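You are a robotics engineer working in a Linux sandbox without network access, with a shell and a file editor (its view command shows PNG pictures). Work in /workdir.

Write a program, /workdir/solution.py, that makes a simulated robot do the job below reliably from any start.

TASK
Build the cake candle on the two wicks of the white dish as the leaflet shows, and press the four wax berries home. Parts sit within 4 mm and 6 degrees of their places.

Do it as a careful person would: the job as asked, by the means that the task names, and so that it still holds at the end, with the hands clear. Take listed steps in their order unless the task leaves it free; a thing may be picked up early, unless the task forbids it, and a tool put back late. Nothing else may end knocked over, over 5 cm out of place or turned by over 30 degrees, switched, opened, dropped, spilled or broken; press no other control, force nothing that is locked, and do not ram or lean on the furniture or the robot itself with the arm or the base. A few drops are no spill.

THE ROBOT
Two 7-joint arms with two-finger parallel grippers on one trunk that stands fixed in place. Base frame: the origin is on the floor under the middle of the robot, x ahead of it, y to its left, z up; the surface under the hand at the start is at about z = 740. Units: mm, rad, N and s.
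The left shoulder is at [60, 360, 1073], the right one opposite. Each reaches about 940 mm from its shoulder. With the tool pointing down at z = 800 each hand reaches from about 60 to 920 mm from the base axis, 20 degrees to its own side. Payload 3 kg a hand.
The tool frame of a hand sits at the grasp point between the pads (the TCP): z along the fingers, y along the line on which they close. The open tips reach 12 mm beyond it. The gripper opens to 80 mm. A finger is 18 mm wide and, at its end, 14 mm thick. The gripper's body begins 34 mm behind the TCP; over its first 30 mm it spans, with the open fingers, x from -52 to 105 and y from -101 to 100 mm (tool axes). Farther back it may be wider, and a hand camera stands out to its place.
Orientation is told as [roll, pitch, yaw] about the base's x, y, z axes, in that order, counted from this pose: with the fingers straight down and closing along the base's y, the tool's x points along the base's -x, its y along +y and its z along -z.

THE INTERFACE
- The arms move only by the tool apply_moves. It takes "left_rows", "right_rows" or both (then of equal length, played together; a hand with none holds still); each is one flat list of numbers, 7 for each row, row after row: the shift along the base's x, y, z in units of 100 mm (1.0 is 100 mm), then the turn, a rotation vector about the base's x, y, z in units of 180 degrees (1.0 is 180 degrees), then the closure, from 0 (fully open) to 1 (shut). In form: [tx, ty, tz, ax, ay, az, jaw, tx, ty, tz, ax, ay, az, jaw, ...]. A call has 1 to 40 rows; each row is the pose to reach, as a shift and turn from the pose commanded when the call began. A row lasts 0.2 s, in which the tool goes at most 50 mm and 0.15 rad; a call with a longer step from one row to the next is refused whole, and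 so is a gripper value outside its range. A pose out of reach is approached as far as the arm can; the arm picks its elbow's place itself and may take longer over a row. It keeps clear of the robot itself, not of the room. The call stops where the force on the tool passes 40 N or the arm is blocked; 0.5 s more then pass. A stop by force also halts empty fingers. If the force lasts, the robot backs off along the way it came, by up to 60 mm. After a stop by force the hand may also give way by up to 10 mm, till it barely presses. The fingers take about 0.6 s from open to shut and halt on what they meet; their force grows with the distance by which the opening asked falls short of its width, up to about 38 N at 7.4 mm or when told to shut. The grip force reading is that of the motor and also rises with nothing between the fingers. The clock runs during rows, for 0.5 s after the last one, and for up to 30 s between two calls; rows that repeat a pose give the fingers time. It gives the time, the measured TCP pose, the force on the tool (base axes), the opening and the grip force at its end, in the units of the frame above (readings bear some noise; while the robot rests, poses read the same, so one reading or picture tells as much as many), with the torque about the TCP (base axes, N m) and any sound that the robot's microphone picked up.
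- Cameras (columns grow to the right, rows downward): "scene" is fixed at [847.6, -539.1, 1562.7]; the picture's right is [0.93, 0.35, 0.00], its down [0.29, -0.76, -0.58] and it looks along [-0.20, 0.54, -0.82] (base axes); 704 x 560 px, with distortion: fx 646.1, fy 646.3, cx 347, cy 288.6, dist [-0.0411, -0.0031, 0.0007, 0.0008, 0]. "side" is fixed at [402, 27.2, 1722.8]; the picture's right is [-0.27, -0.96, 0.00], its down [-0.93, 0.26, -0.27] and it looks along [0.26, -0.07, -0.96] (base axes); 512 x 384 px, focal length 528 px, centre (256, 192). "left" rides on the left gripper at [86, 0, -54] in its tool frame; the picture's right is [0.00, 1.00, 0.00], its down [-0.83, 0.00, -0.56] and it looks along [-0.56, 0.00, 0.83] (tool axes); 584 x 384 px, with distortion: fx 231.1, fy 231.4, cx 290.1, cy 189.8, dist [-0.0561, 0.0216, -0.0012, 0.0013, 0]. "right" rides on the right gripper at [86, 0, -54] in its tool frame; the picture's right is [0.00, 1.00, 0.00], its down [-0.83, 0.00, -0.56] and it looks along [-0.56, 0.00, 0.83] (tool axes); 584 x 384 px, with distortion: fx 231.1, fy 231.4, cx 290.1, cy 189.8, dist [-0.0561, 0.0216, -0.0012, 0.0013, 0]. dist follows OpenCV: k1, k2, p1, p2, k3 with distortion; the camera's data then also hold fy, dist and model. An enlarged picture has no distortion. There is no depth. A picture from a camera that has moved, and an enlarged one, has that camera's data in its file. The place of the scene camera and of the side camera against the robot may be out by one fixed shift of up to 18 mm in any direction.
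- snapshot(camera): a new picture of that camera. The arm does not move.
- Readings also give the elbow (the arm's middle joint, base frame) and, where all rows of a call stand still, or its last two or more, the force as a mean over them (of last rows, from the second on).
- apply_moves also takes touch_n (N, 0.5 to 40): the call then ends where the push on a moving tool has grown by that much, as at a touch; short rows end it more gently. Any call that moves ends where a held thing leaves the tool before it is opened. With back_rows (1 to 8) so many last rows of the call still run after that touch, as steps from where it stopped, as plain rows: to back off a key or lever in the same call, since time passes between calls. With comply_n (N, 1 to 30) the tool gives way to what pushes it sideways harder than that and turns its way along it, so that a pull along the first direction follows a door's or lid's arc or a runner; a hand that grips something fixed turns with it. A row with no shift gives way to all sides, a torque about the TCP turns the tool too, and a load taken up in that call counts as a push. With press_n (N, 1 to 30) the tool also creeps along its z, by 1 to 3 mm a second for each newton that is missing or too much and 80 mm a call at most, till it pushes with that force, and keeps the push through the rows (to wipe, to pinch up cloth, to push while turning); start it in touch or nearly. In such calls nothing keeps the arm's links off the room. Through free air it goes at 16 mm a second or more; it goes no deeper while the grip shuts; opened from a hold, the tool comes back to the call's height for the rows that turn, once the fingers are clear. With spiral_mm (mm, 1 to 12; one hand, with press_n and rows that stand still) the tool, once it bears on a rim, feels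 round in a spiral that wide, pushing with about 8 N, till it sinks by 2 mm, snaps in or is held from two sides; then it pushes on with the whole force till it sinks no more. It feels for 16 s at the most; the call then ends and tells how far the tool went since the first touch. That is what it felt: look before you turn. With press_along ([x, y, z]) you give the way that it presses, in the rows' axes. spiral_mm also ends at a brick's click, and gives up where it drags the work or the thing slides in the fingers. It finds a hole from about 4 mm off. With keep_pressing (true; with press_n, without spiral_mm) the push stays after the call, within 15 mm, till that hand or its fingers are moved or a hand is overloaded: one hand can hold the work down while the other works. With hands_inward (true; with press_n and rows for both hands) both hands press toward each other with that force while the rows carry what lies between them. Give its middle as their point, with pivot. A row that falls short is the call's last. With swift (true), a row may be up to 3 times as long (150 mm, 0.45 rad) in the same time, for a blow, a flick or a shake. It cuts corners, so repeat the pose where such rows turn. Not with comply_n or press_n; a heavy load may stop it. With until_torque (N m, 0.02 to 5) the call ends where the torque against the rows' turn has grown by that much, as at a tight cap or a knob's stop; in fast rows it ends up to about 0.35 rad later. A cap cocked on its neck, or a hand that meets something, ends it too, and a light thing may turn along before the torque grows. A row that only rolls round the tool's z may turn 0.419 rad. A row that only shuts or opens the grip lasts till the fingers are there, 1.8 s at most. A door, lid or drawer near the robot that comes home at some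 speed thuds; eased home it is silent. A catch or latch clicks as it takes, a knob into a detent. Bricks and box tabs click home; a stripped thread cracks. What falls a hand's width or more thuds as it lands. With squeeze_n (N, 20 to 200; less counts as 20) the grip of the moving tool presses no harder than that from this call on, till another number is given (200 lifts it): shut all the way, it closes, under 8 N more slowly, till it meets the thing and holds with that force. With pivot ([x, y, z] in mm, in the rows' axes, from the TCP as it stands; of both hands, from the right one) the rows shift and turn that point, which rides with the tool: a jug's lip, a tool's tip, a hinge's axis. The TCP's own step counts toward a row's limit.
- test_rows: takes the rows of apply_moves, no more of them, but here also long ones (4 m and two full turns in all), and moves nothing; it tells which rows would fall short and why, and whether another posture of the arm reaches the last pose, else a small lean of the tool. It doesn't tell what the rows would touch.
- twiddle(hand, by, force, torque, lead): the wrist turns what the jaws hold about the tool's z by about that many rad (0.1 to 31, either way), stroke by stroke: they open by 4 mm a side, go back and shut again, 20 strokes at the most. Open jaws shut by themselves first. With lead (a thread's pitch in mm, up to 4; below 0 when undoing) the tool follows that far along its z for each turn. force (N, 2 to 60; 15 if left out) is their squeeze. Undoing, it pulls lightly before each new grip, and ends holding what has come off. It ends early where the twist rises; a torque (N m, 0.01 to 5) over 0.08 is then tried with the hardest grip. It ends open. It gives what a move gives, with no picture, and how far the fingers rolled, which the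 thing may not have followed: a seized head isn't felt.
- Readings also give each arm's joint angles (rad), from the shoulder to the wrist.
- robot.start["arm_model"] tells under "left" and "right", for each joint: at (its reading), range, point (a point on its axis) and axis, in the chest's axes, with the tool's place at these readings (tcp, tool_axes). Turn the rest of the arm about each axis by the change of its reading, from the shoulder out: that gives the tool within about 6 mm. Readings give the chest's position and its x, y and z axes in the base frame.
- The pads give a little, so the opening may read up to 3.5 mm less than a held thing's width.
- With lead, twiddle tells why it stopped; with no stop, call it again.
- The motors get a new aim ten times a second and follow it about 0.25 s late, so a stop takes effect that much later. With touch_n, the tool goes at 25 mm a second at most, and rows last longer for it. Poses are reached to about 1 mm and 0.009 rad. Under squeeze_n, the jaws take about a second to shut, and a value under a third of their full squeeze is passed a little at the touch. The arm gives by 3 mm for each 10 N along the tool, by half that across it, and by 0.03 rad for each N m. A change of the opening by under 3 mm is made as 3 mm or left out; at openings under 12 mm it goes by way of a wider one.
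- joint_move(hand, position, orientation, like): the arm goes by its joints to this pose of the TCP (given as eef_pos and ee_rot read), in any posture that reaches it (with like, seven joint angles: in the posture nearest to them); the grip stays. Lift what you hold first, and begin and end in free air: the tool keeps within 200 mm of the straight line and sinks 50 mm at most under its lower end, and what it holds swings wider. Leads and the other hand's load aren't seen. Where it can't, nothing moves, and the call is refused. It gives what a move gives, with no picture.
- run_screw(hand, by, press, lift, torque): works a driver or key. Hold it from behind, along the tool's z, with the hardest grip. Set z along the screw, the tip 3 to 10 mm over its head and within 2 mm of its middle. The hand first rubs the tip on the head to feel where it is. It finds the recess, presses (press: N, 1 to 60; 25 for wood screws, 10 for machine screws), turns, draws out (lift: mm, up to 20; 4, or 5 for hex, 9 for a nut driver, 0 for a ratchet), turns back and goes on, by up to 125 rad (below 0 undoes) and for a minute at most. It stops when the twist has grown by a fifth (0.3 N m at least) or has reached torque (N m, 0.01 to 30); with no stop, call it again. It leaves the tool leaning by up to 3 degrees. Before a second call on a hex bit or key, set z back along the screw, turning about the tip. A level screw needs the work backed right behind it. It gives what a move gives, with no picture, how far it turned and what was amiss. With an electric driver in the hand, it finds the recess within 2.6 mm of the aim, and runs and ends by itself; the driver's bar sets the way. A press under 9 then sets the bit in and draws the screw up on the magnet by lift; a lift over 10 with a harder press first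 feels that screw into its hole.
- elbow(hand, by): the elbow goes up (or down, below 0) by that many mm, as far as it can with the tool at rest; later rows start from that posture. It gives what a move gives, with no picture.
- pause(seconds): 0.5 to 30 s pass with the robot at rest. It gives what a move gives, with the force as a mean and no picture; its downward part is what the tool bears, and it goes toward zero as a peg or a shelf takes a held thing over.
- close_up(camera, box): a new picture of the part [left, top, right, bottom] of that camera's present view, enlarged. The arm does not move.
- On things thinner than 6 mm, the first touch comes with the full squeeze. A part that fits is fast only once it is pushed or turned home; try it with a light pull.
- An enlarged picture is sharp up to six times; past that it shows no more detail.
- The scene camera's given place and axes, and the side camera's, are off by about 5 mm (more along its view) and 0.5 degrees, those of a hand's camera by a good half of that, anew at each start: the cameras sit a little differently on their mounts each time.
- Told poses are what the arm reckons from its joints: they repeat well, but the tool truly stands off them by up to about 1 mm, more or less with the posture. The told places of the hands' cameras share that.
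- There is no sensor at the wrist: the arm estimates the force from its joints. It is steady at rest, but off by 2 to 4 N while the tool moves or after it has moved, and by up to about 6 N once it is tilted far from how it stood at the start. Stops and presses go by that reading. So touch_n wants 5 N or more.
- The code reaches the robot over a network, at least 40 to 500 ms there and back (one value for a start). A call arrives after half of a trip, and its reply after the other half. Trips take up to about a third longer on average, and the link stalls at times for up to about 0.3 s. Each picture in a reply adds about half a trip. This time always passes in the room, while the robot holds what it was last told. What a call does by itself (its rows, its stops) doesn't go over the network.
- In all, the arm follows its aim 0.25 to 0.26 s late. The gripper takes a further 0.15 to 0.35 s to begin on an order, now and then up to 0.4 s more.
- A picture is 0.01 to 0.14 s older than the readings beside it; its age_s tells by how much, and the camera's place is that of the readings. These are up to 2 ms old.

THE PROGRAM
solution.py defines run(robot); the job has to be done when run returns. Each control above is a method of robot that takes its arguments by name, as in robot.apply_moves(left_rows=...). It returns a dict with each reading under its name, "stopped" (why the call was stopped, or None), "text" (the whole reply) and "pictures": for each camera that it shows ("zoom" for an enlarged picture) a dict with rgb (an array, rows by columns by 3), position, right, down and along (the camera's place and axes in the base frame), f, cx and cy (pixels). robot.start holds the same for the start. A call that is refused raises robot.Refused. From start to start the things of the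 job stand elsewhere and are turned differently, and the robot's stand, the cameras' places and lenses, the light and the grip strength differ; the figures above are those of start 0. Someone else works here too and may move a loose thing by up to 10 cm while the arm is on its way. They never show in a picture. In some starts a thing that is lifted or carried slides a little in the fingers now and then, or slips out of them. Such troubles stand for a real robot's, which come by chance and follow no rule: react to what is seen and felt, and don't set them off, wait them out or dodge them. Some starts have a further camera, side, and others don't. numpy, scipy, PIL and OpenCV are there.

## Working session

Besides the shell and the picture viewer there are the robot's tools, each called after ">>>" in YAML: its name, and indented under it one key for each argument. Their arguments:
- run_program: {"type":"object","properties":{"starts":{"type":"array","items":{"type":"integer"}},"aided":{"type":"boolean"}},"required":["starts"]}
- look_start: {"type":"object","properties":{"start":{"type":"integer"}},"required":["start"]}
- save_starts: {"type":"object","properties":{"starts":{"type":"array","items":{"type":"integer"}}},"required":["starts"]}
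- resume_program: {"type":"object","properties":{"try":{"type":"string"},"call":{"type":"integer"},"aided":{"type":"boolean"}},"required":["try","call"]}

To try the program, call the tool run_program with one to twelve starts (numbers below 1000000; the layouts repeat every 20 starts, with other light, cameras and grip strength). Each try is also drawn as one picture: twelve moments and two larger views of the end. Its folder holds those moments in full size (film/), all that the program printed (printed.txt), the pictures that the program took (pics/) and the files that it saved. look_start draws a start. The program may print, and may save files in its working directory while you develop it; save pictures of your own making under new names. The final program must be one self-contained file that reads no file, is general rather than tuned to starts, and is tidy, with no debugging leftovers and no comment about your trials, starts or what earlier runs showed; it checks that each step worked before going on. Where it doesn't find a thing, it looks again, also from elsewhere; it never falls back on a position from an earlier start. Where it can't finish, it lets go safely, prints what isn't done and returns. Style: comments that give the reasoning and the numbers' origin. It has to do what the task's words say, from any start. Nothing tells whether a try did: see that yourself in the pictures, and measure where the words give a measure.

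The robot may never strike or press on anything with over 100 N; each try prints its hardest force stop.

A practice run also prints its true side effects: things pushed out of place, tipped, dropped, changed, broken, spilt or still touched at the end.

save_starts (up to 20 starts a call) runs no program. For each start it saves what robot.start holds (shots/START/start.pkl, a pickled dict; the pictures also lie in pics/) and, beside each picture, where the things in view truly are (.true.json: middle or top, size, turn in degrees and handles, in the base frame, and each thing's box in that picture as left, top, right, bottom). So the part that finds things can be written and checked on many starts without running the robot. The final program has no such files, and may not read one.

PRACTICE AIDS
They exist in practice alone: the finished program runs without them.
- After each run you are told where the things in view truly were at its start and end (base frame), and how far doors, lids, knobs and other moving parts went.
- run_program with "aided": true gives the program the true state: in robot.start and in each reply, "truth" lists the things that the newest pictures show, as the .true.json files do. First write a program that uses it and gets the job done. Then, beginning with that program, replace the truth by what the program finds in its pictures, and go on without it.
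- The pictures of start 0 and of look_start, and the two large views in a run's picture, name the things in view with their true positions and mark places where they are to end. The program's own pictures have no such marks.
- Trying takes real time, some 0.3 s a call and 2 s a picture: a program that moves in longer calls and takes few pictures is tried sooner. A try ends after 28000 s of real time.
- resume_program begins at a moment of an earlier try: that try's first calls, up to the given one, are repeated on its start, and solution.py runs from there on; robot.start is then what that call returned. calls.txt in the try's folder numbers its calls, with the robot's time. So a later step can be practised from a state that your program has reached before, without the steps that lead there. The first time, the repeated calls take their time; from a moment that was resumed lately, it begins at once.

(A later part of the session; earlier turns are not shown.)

>>> run_program:
  starts: [44,45,46,47,48,49,50,51]

```text
start 44: the program ran to its end; ended at 315 s after 135 calls; force stops 0; side effects: none; picture: runs/034_start44/film.png
truly, at the start (base frame, mm): wicked cake dish middle [647.0, -22.0, 787.0], turned -91.0 degrees; brown wax sponge middle [771.0, 161.0, 747.0], turned -90.0 degrees; wax cream layer middle [521.0, -148.0, 745.0], turned -8.0 degrees; pink wax sponge middle [544.0, -253.0, 747.0], turned -27.0 degrees; wax cream layer middle [547.0, 174.0, 745.0], turned -85.0 degrees; yellow wax sponge middle [465.0, -7.0, 747.0], turned -63.0 degrees; green wax icing middle [708.0, -201.0, 746.0], turned -177.0 degrees; wax strawberry middle [561.0, 60.0, 750.0], turned 103.0 degrees; wax blackberry middle [634.0, 103.0, 749.0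], turned 118.0 degrees; wax blackberry middle [432.0, -126.0, 749.0], turned -75.0 degrees; wax strawberry middle [684.0, -139.0, 750.0], turned 4.0 degrees; red tape gun middle [603.0, 326.0, 769.0], turned 0.0 degrees; unwicked tin middle [620.0, -408.0, 753.0], turned -90.0 degrees; unwicked tin middle [712.0, -408.0, 753.0], turned -90.0 degrees; unwicked tin middle [620.0, -500.0, 753.0], turned -90.0 degrees; brown carton right wall middle [570.0, 505.0, 744.0], turned to 2.0 degrees (shut 90.0, open 0.0)
truly, at the end (base frame, mm): wicked cake dish middle [647.0, -22.0, 787.0], turned -91.0 degrees; brown wax sponge middle [806.0, 254.0, 747.0], turned -89.0 degrees; wax cream layer middle [521.0, -148.0, 745.0], turned -8.0 degrees; pink wax sponge middle [544.0, -253.0, 747.0], turned -27.0 degrees; wax cream layer middle [547.0, 174.0, 745.0], turned -85.0 degrees; yellow wax sponge middle [465.0, -7.0, 747.0], turned -63.0 degrees; green wax icing middle [708.0, -201.0, 746.0], turned -177.0 degrees; wax strawberry middle [561.0, 60.0, 750.0], turned 103.0 degrees; wax blackberry middle [634.0, 103.0, 749.0], turned 118.0 degrees; wax blackberry middle [432.0, -126.0, 749.0], turned -75.0 degrees; wax strawberry middle [684.0, -139.0, 750.0], turned 4.0 degrees; brown carton right bottom flap middle [490.0, 505.0, 744.0], turned to -0.0 degrees (shut 90.0, open 0.0); brown carton back bottom flap middle [486.0, 535.0, 750.0], turned to 0.0 degrees (shut 90.0, open 0.0); brown carton right wall middle [570.0, 505.0, 744.0], turned to 2.0 degrees (shut 90.0, open 0.0); unwicked tin middle [620.0, -408.0, 753.0], turned -90.0 degrees; red tape gun middle [603.0, 326.0, 769.0], turned 0.0 degrees
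truly, parts that move: brown carton right wall turns from 90 (shut) to 0 (open) degrees: 2 at the start, 2 to 2 on the way, 2 at the end; brown carton right bottom flap turns from 90 (shut) to 0 (open) degrees: -0 at the start, -0 to -0 on the way, -0 at the end; brown carton back bottom flap turns from 90 (shut) to 0 (open) degrees: 0 at the start, 0 to 0 on the way, 0 at the end; brown carton back wall turns from 90 (shut) to 0 (open) degrees: 178 at the start, 178 to 178 on the way, 178 at the end; brown carton back top flap turns from 90 (shut) to 0 (open) degrees: 0 at the start, 0 to 0 on the way, 0 at the end; brown carton right top flap turns from 90 (shut) to 0 (open) degrees: -0 at the start, -0 to -0 on the way, -0 at the end
Starting afresh: the brown is not where it was.
Starting afresh: there is no room to take the brown.
Starting afresh: there is no room to take the brown.
Starting afresh: there is no room to take the brown.
Starting afresh: there is no room to take the brown.
Not done: the brown layer, the cream layer, the pink layer, the cream layer, the yellow layer, the green layer, a blackberry, a blackberry, a strawberry, a strawberry.

start 45: the program ran to its end; ended at 283 s after 127 calls; force stops 0; side effects: none; picture: runs/034_start45/film.png
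truly, at the start (base frame, mm): wicked cake dish middle [637.0, -58.0, 787.0], turned -94.0 degrees; brown wax sponge middle [661.0, 208.0, 747.0], turned 2.0 degrees; wax cream layer middle [510.0, -139.0, 745.0], turned 0.0 degrees; pink wax sponge middle [527.0, -216.0, 747.0], turned -5.0 degrees; wax cream layer middle [506.0, 184.0, 745.0], turned -162.0 degrees; yellow wax sponge middle [468.0, -39.0, 747.0], turned 142.0 degrees; green wax icing middle [782.0, -181.0, 746.0], turned 147.0 degrees; wax strawberry middle [444.0, 82.0, 750.0], turned -33.0 degrees; wax blackberry middle [821.0, 61.0, 749.0], turned 45.0 degrees; wax blackberry middle [711.0, 130.0, 749.0], turned 136.0 degrees; wax strawberry middle [621.0, 130.0, 750.0], turned 0.0 degrees; red tape gun middle [604.0, 325.0, 769.0], turned 0.0 degrees; unwicked tin middle [620.0, -408.0, 753.0], turned -90.0 degrees; brown carton right wall middle [570.0, 505.0, 744.0], turned to 2.0 degrees (shut 90.0, open 0.0); brown carton right top flap middle [650.0, 505.0, 744.0], turned to -0.0 degrees (shut 90.0, open 0.0); berry block middle [740.0, -15.0, 748.0], turned -90.0 degrees
truly, at the end (base frame, mm): wicked cake dish middle [637.0, -58.0, 787.0], turned -94.0 degrees; brown wax sponge middle [661.0, 208.0, 747.0], turned 2.0 degrees; wax cream layer middle [510.0, -139.0, 745.0], turned 0.0 degrees; pink wax sponge middle [527.0, -216.0, 747.0], turned -5.0 degrees; wax cream layer middle [506.0, 184.0, 745.0], turned -162.0 degrees; yellow wax sponge middle [468.0, -39.0, 747.0], turned 142.0 degrees; green wax icing middle [782.0, -181.0, 746.0], turned 147.0 degrees; wax strawberry middle [444.0, 82.0, 750.0], turned -33.0 degrees; wax blackberry middle [821.0, 61.0, 749.0], turned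 45.0 degrees; wax blackberry middle [711.0, 130.0, 749.0], turned 136.0 degrees; wax strawberry middle [621.0, 130.0, 750.0], turned 0.0 degrees; brown carton right bottom flap middle [490.0, 505.0, 744.0], turned to -0.0 degrees (shut 90.0, open 0.0); brown carton back bottom flap middle [486.0, 535.0, 750.0], turned to 0.0 degrees (shut 90.0, open 0.0); brown carton right wall middle [570.0, 505.0, 744.0], turned to 2.0 degrees (shut 90.0, open 0.0); red tape gun middle [604.0, 325.0, 769.0], turned 0.0 degrees; unwicked tin middle [620.0, -408.0, 753.0], turned -90.0 degrees
truly, parts that move: brown carton right wall turns from 90 (shut) to 0 (open) degrees: 2 at the start, 2 to 2 on the way, 2 at the end; brown carton right top flap turns from 90 (shut) to 0 (open) degrees: -0 at the start, -0 to -0 on the way, -0 at the end; brown carton right bottom flap turns from 90 (shut) to 0 (open) degrees: -0 at the start, -0 to -0 on the way, -0 at the end; brown carton back bottom flap turns from 90 (shut) to 0 (open) degrees: 0 at the start, 0 to 0 on the way, 0 at the end; brown carton back wall turns from 90 (shut) to 0 (open) degrees: 178 at the start, 178 to 178 on the way, 178 at the end
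Starting afresh: there is no room to take the brown.
Starting afresh: there is no room to take the brown.
Starting afresh: there is no room to take the brown.
Starting afresh: there is no room to take the brown.
Starting afresh: there is no room to take the brown.
Not done: the brown layer, the cream layer, the pink layer, the cream layer, the yellow layer, the green layer, a blackberry, a blackberry, a strawberry, a strawberry.

start 46: the program ran to its end; ended at 317 s after 126 calls; force stops 0; side effects: none; picture: runs/034_start46/film.png
truly, at the start (base frame, mm): wicked cake dish middle [610.0, 115.0, 787.0], turned -90.0 degrees; brown wax sponge middle [642.0, 257.0, 747.0], turned -2.0 degrees; wax cream layer middle [430.0, -45.0, 745.0], turned 102.0 degrees; pink wax sponge middle [456.0, -165.0, 747.0], turned -165.0 degrees; wax cream layer middle [469.0, 126.0, 745.0], turned -1.0 degrees; yellow wax sponge middle [478.0, 249.0, 747.0], turned -17.0 degrees; green wax icing middle [625.0, -186.0, 746.0], turned -86.0 degrees; wax strawberry middle [762.0, -50.0, 750.0], turned 58.0 degrees; wax blackberry middle [426.0, 64.0, 749.0], turned 128.0 degrees; wax blackberry middle [763.0, -138.0, 749.0], turned 104.0 degrees; wax strawberry middle [542.0, -25.0, 750.0], turned -64.0 degrees; red tape gun middle [553.0, 376.0, 769.0], turned 0.0 degrees; unwicked tin middle [570.0, -358.0, 753.0], turned -90.0 degrees; unwicked tin middle [662.0, -358.0, 753.0], turned -90.0 degrees; berry block middle [690.0, 35.0, 748.0], turned -90.0 degrees; unwicked tin middle [570.0, -450.0, 753.0], turned -90.0 degrees
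truly, at the end (base frame, mm): wicked cake dish middle [610.0, 115.0, 787.0], turned -90.0 degrees; brown wax sponge middle [642.0, 257.0, 747.0], turned -2.0 degrees; wax cream layer middle [430.0, -45.0, 745.0], turned 102.0 degrees; pink wax sponge middle [456.0, -165.0, 747.0], turned -165.0 degrees; wax cream layer middle [469.0, 126.0, 745.0], turned -1.0 degrees; yellow wax sponge middle [478.0, 249.0, 747.0], turned -17.0 degrees; green wax icing middle [625.0, -186.0, 746.0], turned -86.0 degrees; wax strawberry middle [762.0, -50.0, 750.0], turned 58.0 degrees; wax blackberry middle [426.0, 64.0, 749.0], turned 128.0 degrees; wax blackberry middle [763.0, -138.0, 749.0], turned 104.0 degrees; wax strawberry middle [542.0, -25.0, 750.0], turned -64.0 degrees; red tape gun middle [553.0, 376.0, 769.0], turned 0.0 degrees; unwicked tin middle [570.0, -450.0, 753.0], turned -90.0 degrees; unwicked tin middle [570.0, -358.0, 753.0], turned -90.0 degrees; brown carton right wall middle [520.0, 555.0, 744.0], turned to 2.0 degrees (shut 90.0, open 0.0); brown carton right bottom flap middle [440.0, 555.0, 744.0], turned to -0.0 degrees (shut 90.0, open 0.0)
truly, parts that move: brown carton right wall turns from 90 (shut) to 0 (open) degrees: 2 at the start, 2 to 2 on the way, 2 at the end; brown carton right bottom flap turns from 90 (shut) to 0 (open) degrees: -0 at the start, -0 to -0 on the way, -0 at the end; brown carton right top flap turns from 90 (shut) to 0 (open) degrees: -0 at the start, -0 to -0 on the way, -0 at the end
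Starting afresh: there is no room to take the brown.
Starting afresh: there is no room to take the brown.
Starting afresh: there is no room to take the brown.
Starting afresh: there is no room to take the brown.
Starting afresh: there is no room to take the brown.
Not done: the brown layer, the cream layer, the pink layer, the cream layer, the yellow layer, the green layer, a blackberry, a blackberry, a strawberry, a strawberry.

start 47: the program ran to its end; ended at 927 s after 656 calls; force stops 0; side effects: none; picture: runs/034_start47/film.png
truly, at the start (base frame, mm): wicked cake dish middle [649.0, 135.0, 787.0], turned -85.0 degrees; brown wax sponge middle [748.0, 340.0, 747.0], turned 138.0 degrees; wax cream layer middle [509.0, 87.0, 745.0], turned 4.0 degrees; pink wax sponge middle [487.0, -20.0, 747.0], turned 157.0 degrees; wax cream layer middle [474.0, 309.0, 745.0], turned 60.0 degrees; yellow wax sponge middle [589.0, 316.0, 747.0], turned -78.0 degrees; green wax icing middle [763.0, -22.0, 746.0], turned 147.0 degrees; wax strawberry middle [796.0, 66.0, 750.0], turned -141.0 degrees; wax blackberry middle [465.0, 185.0, 749.0], turned 172.0 degrees; wax blackberry middle [644.0, -54.0, 749.0], turned -107.0 degrees; wax strawberry middle [765.0, 253.0, 750.0], turned -19.0 degrees; unwicked tin middle [620.0, -258.0, 753.0], turned -90.0 degrees; red tape gun middle [604.0, 475.0, 769.0], turned 0.0 degrees; unwicked tin middle [712.0, -258.0, 753.0], turned -90.0 degrees; wick bar middle [817.0, -238.0, 745.0], turned 0.0 degrees; unwicked tin middle [620.0, -350.0, 753.0], turned -90.0 degrees
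truly, at the end (base frame, mm): wicked cake dish middle [649.0, 135.0, 787.0], turned -85.0 degrees; brown wax sponge middle [649.0, 136.0, 756.0], turned 95.0 degrees; wax cream layer middle [649.0, 134.0, 768.0], turned -85.0 degrees; pink wax sponge middle [649.0, 135.0, 780.0], turned -85.0 degrees; wax cream layer middle [649.0, 135.0, 792.0], turned 94.0 degrees; yellow wax sponge middle [649.0, 135.0, 804.0], turned -85.0 degrees; green wax icing middle [649.0, 136.0, 816.0], turned -85.0 degrees; wax strawberry middle [653.0, 88.0, 829.0], turned 49.0 degrees; wax blackberry middle [650.0, 123.0, 827.0], turned -84.0 degrees; wax blackberry middle [648.0, 149.0, 827.0], turned -158.0 degrees; wax strawberry middle [645.0, 184.0, 829.0], turned 64.0 degrees; red tape gun middle [604.0, 475.0, 769.0], turned 0.0 degrees; unwicked tin middle [620.0, -350.0, 753.0], turned -90.0 degrees; unwicked tin middle [620.0, -258.0, 753.0], turned -90.0 degrees; unwicked tin middle [712.0, -350.0, 753.0], turned -90.0 degrees; brown carton back bottom flap middle [486.0, 685.0, 750.0], turned to 0.0 degrees (shut 90.0, open 0.0)
truly, parts that move: brown carton right bottom flap turns from 90 (shut) to 0 (open) degrees: -0 at the start, -0 to -0 on the way, -0 at the end; brown carton back bottom flap turns from 90 (shut) to 0 (open) degrees: 0 at the start, 0 to 0 on the way, 0 at the end; brown carton back top flap turns from 90 (shut) to 0 (open) degrees: 0 at the start, 0 to 0 on the way, 0 at the end; brown carton back wall turns from 90 (shut) to 0 (open) degrees: 178 at the start, 178 to 178 on the way, 178 at the end; brown carton right wall turns from 90 (shut) to 0 (open) degrees: 2 at the start, 2 to 2 on the way, 2 at the end
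Starting afresh: the fingers shut to 0 mm on the blackberry.
The cake candle is built and its berries are home.

start 48: the program ran to its end; ended at 1222 s after 765 calls; force stops 0; side effects: none; picture: runs/034_start48/film.png
truly, at the start (base frame, mm): wicked cake dish middle [589.0, 65.0, 787.0], turned -87.0 degrees; brown wax sponge middle [601.0, 222.0, 747.0], turned 19.0 degrees; wax cream layer middle [447.0, -55.0, 745.0], turned -179.0 degrees; pink wax sponge middle [498.0, -174.0, 747.0], turned -84.0 degrees; wax cream layer middle [436.0, 137.0, 745.0], turned -129.0 degrees; yellow wax sponge middle [431.0, 248.0, 747.0], turned -7.0 degrees; green wax icing middle [673.0, -136.0, 746.0], turned 32.0 degrees; wax strawberry middle [444.0, 87.0, 750.0], turned -74.0 degrees; wax blackberry middle [731.0, -23.0, 749.0], turned -77.0 degrees; wax blackberry middle [704.0, 258.0, 749.0], turned 83.0 degrees; wax strawberry middle [499.0, 36.0, 750.0], turned -27.0 degrees; unwicked tin middle [570.0, -358.0, 753.0], turned -90.0 degrees; red tape gun middle [554.0, 375.0, 769.0], turned 0.0 degrees; unwicked tin middle [662.0, -358.0, 753.0], turned -90.0 degrees; unwicked tin middle [570.0, -450.0, 753.0], turned -90.0 degrees
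truly, at the end (base frame, mm): wicked cake dish middle [589.0, 64.0, 787.0], turned -87.0 degrees; brown wax sponge middle [589.0, 64.0, 756.0], turned -87.0 degrees; wax cream layer middle [589.0, 63.0, 792.0], turned 93.0 degrees; pink wax sponge middle [590.0, 64.0, 780.0], turned -88.0 degrees; wax cream layer middle [589.0, 63.0, 768.0], turned -87.0 degrees; yellow wax sponge middle [590.0, 63.0, 804.0], turned -87.0 degrees; green wax icing middle [589.0, 63.0, 816.0], turned 94.0 degrees; wax strawberry middle [586.0, 111.0, 829.0], turned -44.0 degrees; wax blackberry middle [590.0, 50.0, 827.0], turned -72.0 degrees; wax blackberry middle [588.0, 76.0, 827.0], turned 78.0 degrees; wax strawberry middle [593.0, 15.0, 829.0], turned 64.0 degrees; red tape gun middle [554.0, 375.0, 769.0], turned 0.0 degrees; unwicked tin middle [570.0, -450.0, 753.0], turned -90.0 degrees; unwicked tin middle [570.0, -358.0, 753.0], turned -90.0 degrees; brown carton right bottom flap middle [440.0, 555.0, 744.0], turned to -0.0 degrees (shut 90.0, open 0.0); brown carton right wall middle [520.0, 555.0, 744.0], turned to 2.0 degrees (shut 90.0, open 0.0)
truly, parts that move: brown carton right wall turns from 90 (shut) to 0 (open) degrees: 2 at the start, 2 to 2 on the way, 2 at the end; brown carton right bottom flap turns from 90 (shut) to 0 (open) degrees: -0 at the start, -0 to -0 on the way, -0 at the end; brown carton back wall turns from 90 (shut) to 0 (open) degrees: 178 at the start, 178 to 178 on the way, 178 at the end; brown carton back bottom flap turns from 90 (shut) to 0 (open) degrees: 0 at the start, 0 to 0 on the way, 0 at the end; brown carton right top flap turns from 90 (shut) to 0 (open) degrees: -0 at the start, -0 to -0 on the way, -0 at the end
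Starting afresh: the dish is not where it was.
The cake candle is built and its berries are home.

start 49: the program ran to its end; ended at 489 s after 281 calls; force stops 0; side effects: none; picture: runs/034_start49/film.png
truly, at the start (base frame, mm): wicked cake dish middle [528.0, -181.0, 787.0], turned -89.0 degrees; brown wax sponge middle [669.0, 235.0, 747.0], turned 25.0 degrees; wax cream layer middle [508.0, 44.0, 745.0], turned -104.0 degrees; pink wax sponge middle [408.0, -193.0, 747.0], turned 85.0 degrees; wax cream layer middle [502.0, 188.0, 745.0], turned 7.0 degrees; yellow wax sponge middle [506.0, 266.0, 747.0], turned 0.0 degrees; green wax icing middle [638.0, -43.0, 746.0], turned 80.0 degrees; wax strawberry middle [704.0, -159.0, 750.0], turned -1.0 degrees; wax blackberry middle [810.0, 145.0, 749.0], turned -90.0 degrees; wax blackberry middle [802.0, -27.0, 749.0], turned -82.0 degrees; wax strawberry middle [739.0, -82.0, 750.0], turned -91.0 degrees; red tape gun middle [603.0, 376.0, 769.0], turned 0.0 degrees; unwicked tin middle [620.0, -358.0, 753.0], turned -90.0 degrees; unwicked tin middle [712.0, -358.0, 753.0], turned -90.0 degrees; unwicked tin middle [620.0, -450.0, 753.0], turned -90.0 degrees; wick bar middle [817.0, -338.0, 745.0], turned 0.0 degrees
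truly, at the end (base frame, mm): wicked cake dish middle [528.0, -180.0, 787.0], turned -89.0 degrees; brown wax sponge middle [527.0, -181.0, 756.0], turned -89.0 degrees; wax cream layer middle [528.0, -180.0, 768.0], turned -89.0 degrees; pink wax sponge middle [528.0, -180.0, 780.0], turned 91.0 degrees; wax cream layer middle [528.0, -180.0, 792.0], turned 91.0 degrees; yellow wax sponge middle [506.0, 266.0, 747.0], turned 0.0 degrees; green wax icing middle [638.0, -43.0, 746.0], turned 80.0 degrees; wax strawberry middle [704.0, -159.0, 750.0], turned -1.0 degrees; wax blackberry middle [810.0, 145.0, 749.0], turned -90.0 degrees; wax blackberry middle [802.0, -27.0, 749.0], turned -82.0 degrees; wax strawberry middle [739.0, -82.0, 750.0], turned -91.0 degrees; red tape gun middle [603.0, 376.0, 769.0], turned 0.0 degrees; unwicked tin middle [620.0, -450.0, 753.0], turned -90.0 degrees; unwicked tin middle [620.0, -358.0, 753.0], turned -90.0 degrees; brown carton right wall middle [570.0, 555.0, 744.0], turned to 2.0 degrees (shut 90.0, open 0.0); brown carton back wall middle [570.0, 585.0, 750.0], turned to 178.0 degrees (shut 90.0, open 0.0)
truly, parts that move: brown carton right bottom flap turns from 90 (shut) to 0 (open) degrees: -0 at the start, -0 to -0 on the way, -0 at the end; brown carton back bottom flap turns from 90 (shut) to 0 (open) degrees: 0 at the start, 0 to 0 on the way, 0 at the end; brown carton right wall turns from 90 (shut) to 0 (open) degrees: 2 at the start, 2 to 2 on the way, 2 at the end; brown carton back wall turns from 90 (shut) to 0 (open) degrees: 178 at the start, 178 to 178 on the way, 178 at the end; brown carton right top flap turns from 90 (shut) to 0 (open) degrees: -0 at the start, -0 to -0 on the way, -0 at the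 end; brown carton back top flap turns from 90 (shut) to 0 (open) degrees: 0 at the start, 0 to 0 on the way, 0 at the end
Starting afresh: the right hand fell short by 1 mm and 0.00 rad (stopped in row 3 (right hand): the held thing left the tool; the commanded pose is now the measured one).
Starting afresh: the cream slipped out of the right hand.
Starting afresh: there is no room to take the yellow.
Starting afresh: there is no room to take the yellow.
Starting afresh: there is no room to take the yellow.
Starting afresh: there is no room to take the yellow.
Starting afresh: there is no room to take the yellow.
Not done: the yellow layer, the green layer, a blackberry, a blackberry, a strawberry, a strawberry.

start 50: the program ran to its end; ended at 1148 s after 768 calls; force stops 0; side effects: none; picture: runs/034_start50/film.png
truly, at the start (base frame, mm): wicked cake dish middle [600.0, 48.0, 787.0], turned -89.0 degrees; brown wax sponge middle [653.0, 251.0, 747.0], turned 21.0 degrees; wax cream layer middle [469.0, -6.0, 745.0], turned 167.0 degrees; pink wax sponge middle [453.0, -112.0, 747.0], turned -9.0 degrees; wax cream layer middle [392.0, 258.0, 745.0], turned -87.0 degrees; yellow wax sponge middle [454.0, 107.0, 747.0], turned -42.0 degrees; green wax icing middle [613.0, -148.0, 746.0], turned 112.0 degrees; wax strawberry middle [760.0, 136.0, 750.0], turned 62.0 degrees; wax blackberry middle [471.0, 275.0, 749.0], turned -74.0 degrees; wax blackberry middle [735.0, -101.0, 749.0], turned -159.0 degrees; wax strawberry middle [514.0, 278.0, 750.0], turned -159.0 degrees; red tape gun middle [554.0, 425.0, 769.0], turned 0.0 degrees; unwicked tin middle [570.0, -308.0, 753.0], turned -90.0 degrees; berry block middle [690.0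, 85.0, 748.0], turned -90.0 degrees; unwicked tin middle [662.0, -308.0, 753.0], turned -90.0 degrees; brown carton right bottom flap middle [440.0, 605.0, 744.0], turned to -0.0 degrees (shut 90.0, open 0.0)
truly, at the end (base frame, mm): wicked cake dish middle [603.0, 48.0, 787.0], turned -89.0 degrees; brown wax sponge middle [603.0, 47.0, 756.0], turned -90.0 degrees; wax cream layer middle [604.0, 48.0, 768.0], turned 90.0 degrees; pink wax sponge middle [604.0, 48.0, 780.0], turned 91.0 degrees; wax cream layer middle [604.0, 47.0, 792.0], turned -89.0 degrees; yellow wax sponge middle [604.0, 47.0, 804.0], turned -90.0 degrees; green wax icing middle [604.0, 49.0, 816.0], turned 91.0 degrees; wax strawberry middle [604.0, 1.0, 829.0], turned 46.0 degrees; wax blackberry middle [604.0, 62.0, 827.0], turned -108.0 degrees; wax blackberry middle [604.0, 36.0, 827.0], turned -89.0 degrees; wax strawberry middle [603.0, 97.0, 829.0], turned -116.0 degrees; red tape gun middle [554.0, 425.0, 769.0], turned 0.0 degrees; unwicked tin middle [570.0, -400.0, 753.0], turned -90.0 degrees; unwicked tin middle [570.0, -308.0, 753.0], turned -90.0 degrees; unwicked tin middle [662.0, -400.0, 753.0], turned -90.0 degrees; brown carton right bottom flap middle [440.0, 605.0, 744.0], turned to -0.0 degrees (shut 90.0, open 0.0)
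truly, parts that move: brown carton right bottom flap turns from 90 (shut) to 0 (open) degrees: -0 at the start, -0 to -0 on the way, -0 at the end; brown carton right wall turns from 90 (shut) to 0 (open) degrees: 2 at the start, 2 to 2 on the way, 2 at the end; brown carton back wall turns from 90 (shut) to 0 (open) degrees: 178 at the start, 178 to 178 on the way, 178 at the end; brown carton back bottom flap turns from 90 (shut) to 0 (open) degrees: 0 at the start, 0 to 0 on the way, 0 at the end
The cake candle is built and its berries are home.

start 51: the program ran to its end; ended at 1080 s after 706 calls; force stops 1, the hardest at 40 N; side effects: none; picture: runs/034_start51/film.png
truly, at the start (base frame, mm): wicked cake dish middle [602.0, -98.0, 787.0], turned -94.0 degrees; brown wax sponge middle [701.0, 109.0, 747.0], turned -123.0 degrees; wax cream layer middle [448.0, -189.0, 745.0], turned 1.0 degrees; pink wax sponge middle [476.0, -267.0, 747.0], turned 4.0 degrees; wax cream layer middle [474.0, 51.0, 745.0], turned 0.0 degrees; yellow wax sponge middle [473.0, 140.0, 747.0], turned 4.0 degrees; green wax icing middle [687.0, -290.0, 746.0], turned 121.0 degrees; wax strawberry middle [499.0, -106.0, 750.0], turned 88.0 degrees; wax blackberry middle [599.0, 60.0, 749.0], turned 100.0 degrees; wax blackberry middle [743.0, -52.0, 749.0], turned 43.0 degrees; wax strawberry middle [498.0, -3.0, 750.0], turned 85.0 degrees; red tape gun middle [553.0, 276.0, 769.0], turned 0.0 degrees; unwicked tin middle [570.0, -458.0, 753.0], turned -90.0 degrees; unwicked tin middle [662.0, -458.0, 753.0], turned -90.0 degrees; berry block middle [690.0, -65.0, 748.0], turned -90.0 degrees; unwicked tin middle [570.0, -550.0, 753.0],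 turned -90.0 degrees
truly, at the end (base frame, mm): wicked cake dish middle [602.0, -97.0, 787.0], turned -93.0 degrees; brown wax sponge middle [601.0, -97.0, 756.0], turned 87.0 degrees; wax cream layer middle [603.0, -97.0, 768.0], turned -93.0 degrees; pink wax sponge middle [603.0, -97.0, 780.0], turned -93.0 degrees; wax cream layer middle [603.0, -97.0, 792.0], turned 86.0 degrees; yellow wax sponge middle [603.0, -97.0, 804.0], turned 86.0 degrees; green wax icing middle [603.0, -97.0, 816.0], turned 87.0 degrees; wax strawberry middle [600.0, -145.0, 829.0], turned -138.0 degrees; wax blackberry middle [603.0, -84.0, 827.0], turned 89.0 degrees; wax blackberry middle [602.0, -110.0, 827.0], turned -77.0 degrees; wax strawberry middle [605.0, -49.0, 829.0], turned 42.0 degrees; brown carton back wall middle [520.0, 485.0, 750.0], turned to 178.0 degrees (shut 90.0, open 0.0); brown carton back bottom flap middle [436.0, 485.0, 750.0], turned to 0.0 degrees (shut 90.0, open 0.0); unwicked tin middle [570.0, -458.0, 753.0], turned -90.0 degrees; red tape gun middle [553.0, 276.0, 769.0], turned 0.0 degrees; unwicked tin middle [570.0, -550.0, 753.0], turned -90.0 degrees
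truly, parts that move: brown carton back wall turns from 90 (shut) to 0 (open) degrees: 178 at the start, 178 to 178 on the way, 178 at the end; brown carton back bottom flap turns from 90 (shut) to 0 (open) degrees: 0 at the start, 0 to 0 on the way, 0 at the end; brown carton right bottom flap turns from 90 (shut) to 0 (open) degrees: -0 at the start, -0 to -0 on the way, -0 at the end; brown carton right wall turns from 90 (shut) to 0 (open) degrees: 2 at the start, 2 to 2 on the way, 2 at the end; brown carton right top flap turns from 90 (shut) to 0 (open) degrees: -0 at the start, -0 to -0 on the way, -0 at the end; brown carton back top flap turns from 90 (shut) to 0 (open) degrees: 0 at the start, 0 to 0 on the way, 0 at the end
Starting afresh: the right hand fell short by 42 mm and 0.01 rad (stopped in row 7 (right hand): the force on the tool passed its limit at 40 N (the readings are from after the stop); the commanded pose is now the measured one).
The cake candle is built and its berries are home.
```

```bash
cd /workdir && ls && ls runs | tail -20 && wc -l src/*.py && cat build.sh res.sh tmp/full.py
```

```text
__pycache__
build.sh
dbg.py
geo.py
lib.py
pics
plib.py
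res.sh
runs
shots
solution.py
src
start0
tmp
025_start4
026_start4
027_start4
028_start4
029_start4
030_start4
031_start40
031_start41
031_start42
031_start43
032_start43
033_start43
034_start44
034_start45
034_start46
034_start47
034_start48
034_start49
034_start50
034_start51
  150 src/a_base.py
  118 src/b_view.py
  225 src/c_hand.py
  196 src/d_fit.py
  174 src/e_find.py
  113 src/f_scene.py
  600 src/g_job.py
 1576 total
#!/bin/bash
cd /workdir; cat src/[a-z]_*.py > lib.py
#!/bin/bash
# res.sh RUN CALL 'python body'
cd /workdir; ./build.sh; python - "$@" <<'PY'
import sys
s=open('tmp/resume_tpl.py').read().replace('RUN',sys.argv[1]).replace('CALL',sys.argv[2]).replace('BODY',sys.argv[3] if len(sys.argv)>3 else 'job.work()')
open('solution.py','w').write(s)
PY
import sys; sys.path.insert(0,'/workdir')
from lib import *
import dbg
def run(robot):
    dbg.attach(robot); dbg.count(robot); dbg.checkpoints(); job=Job(robot)
    try: job.work()
    finally: dbg.finish()
```

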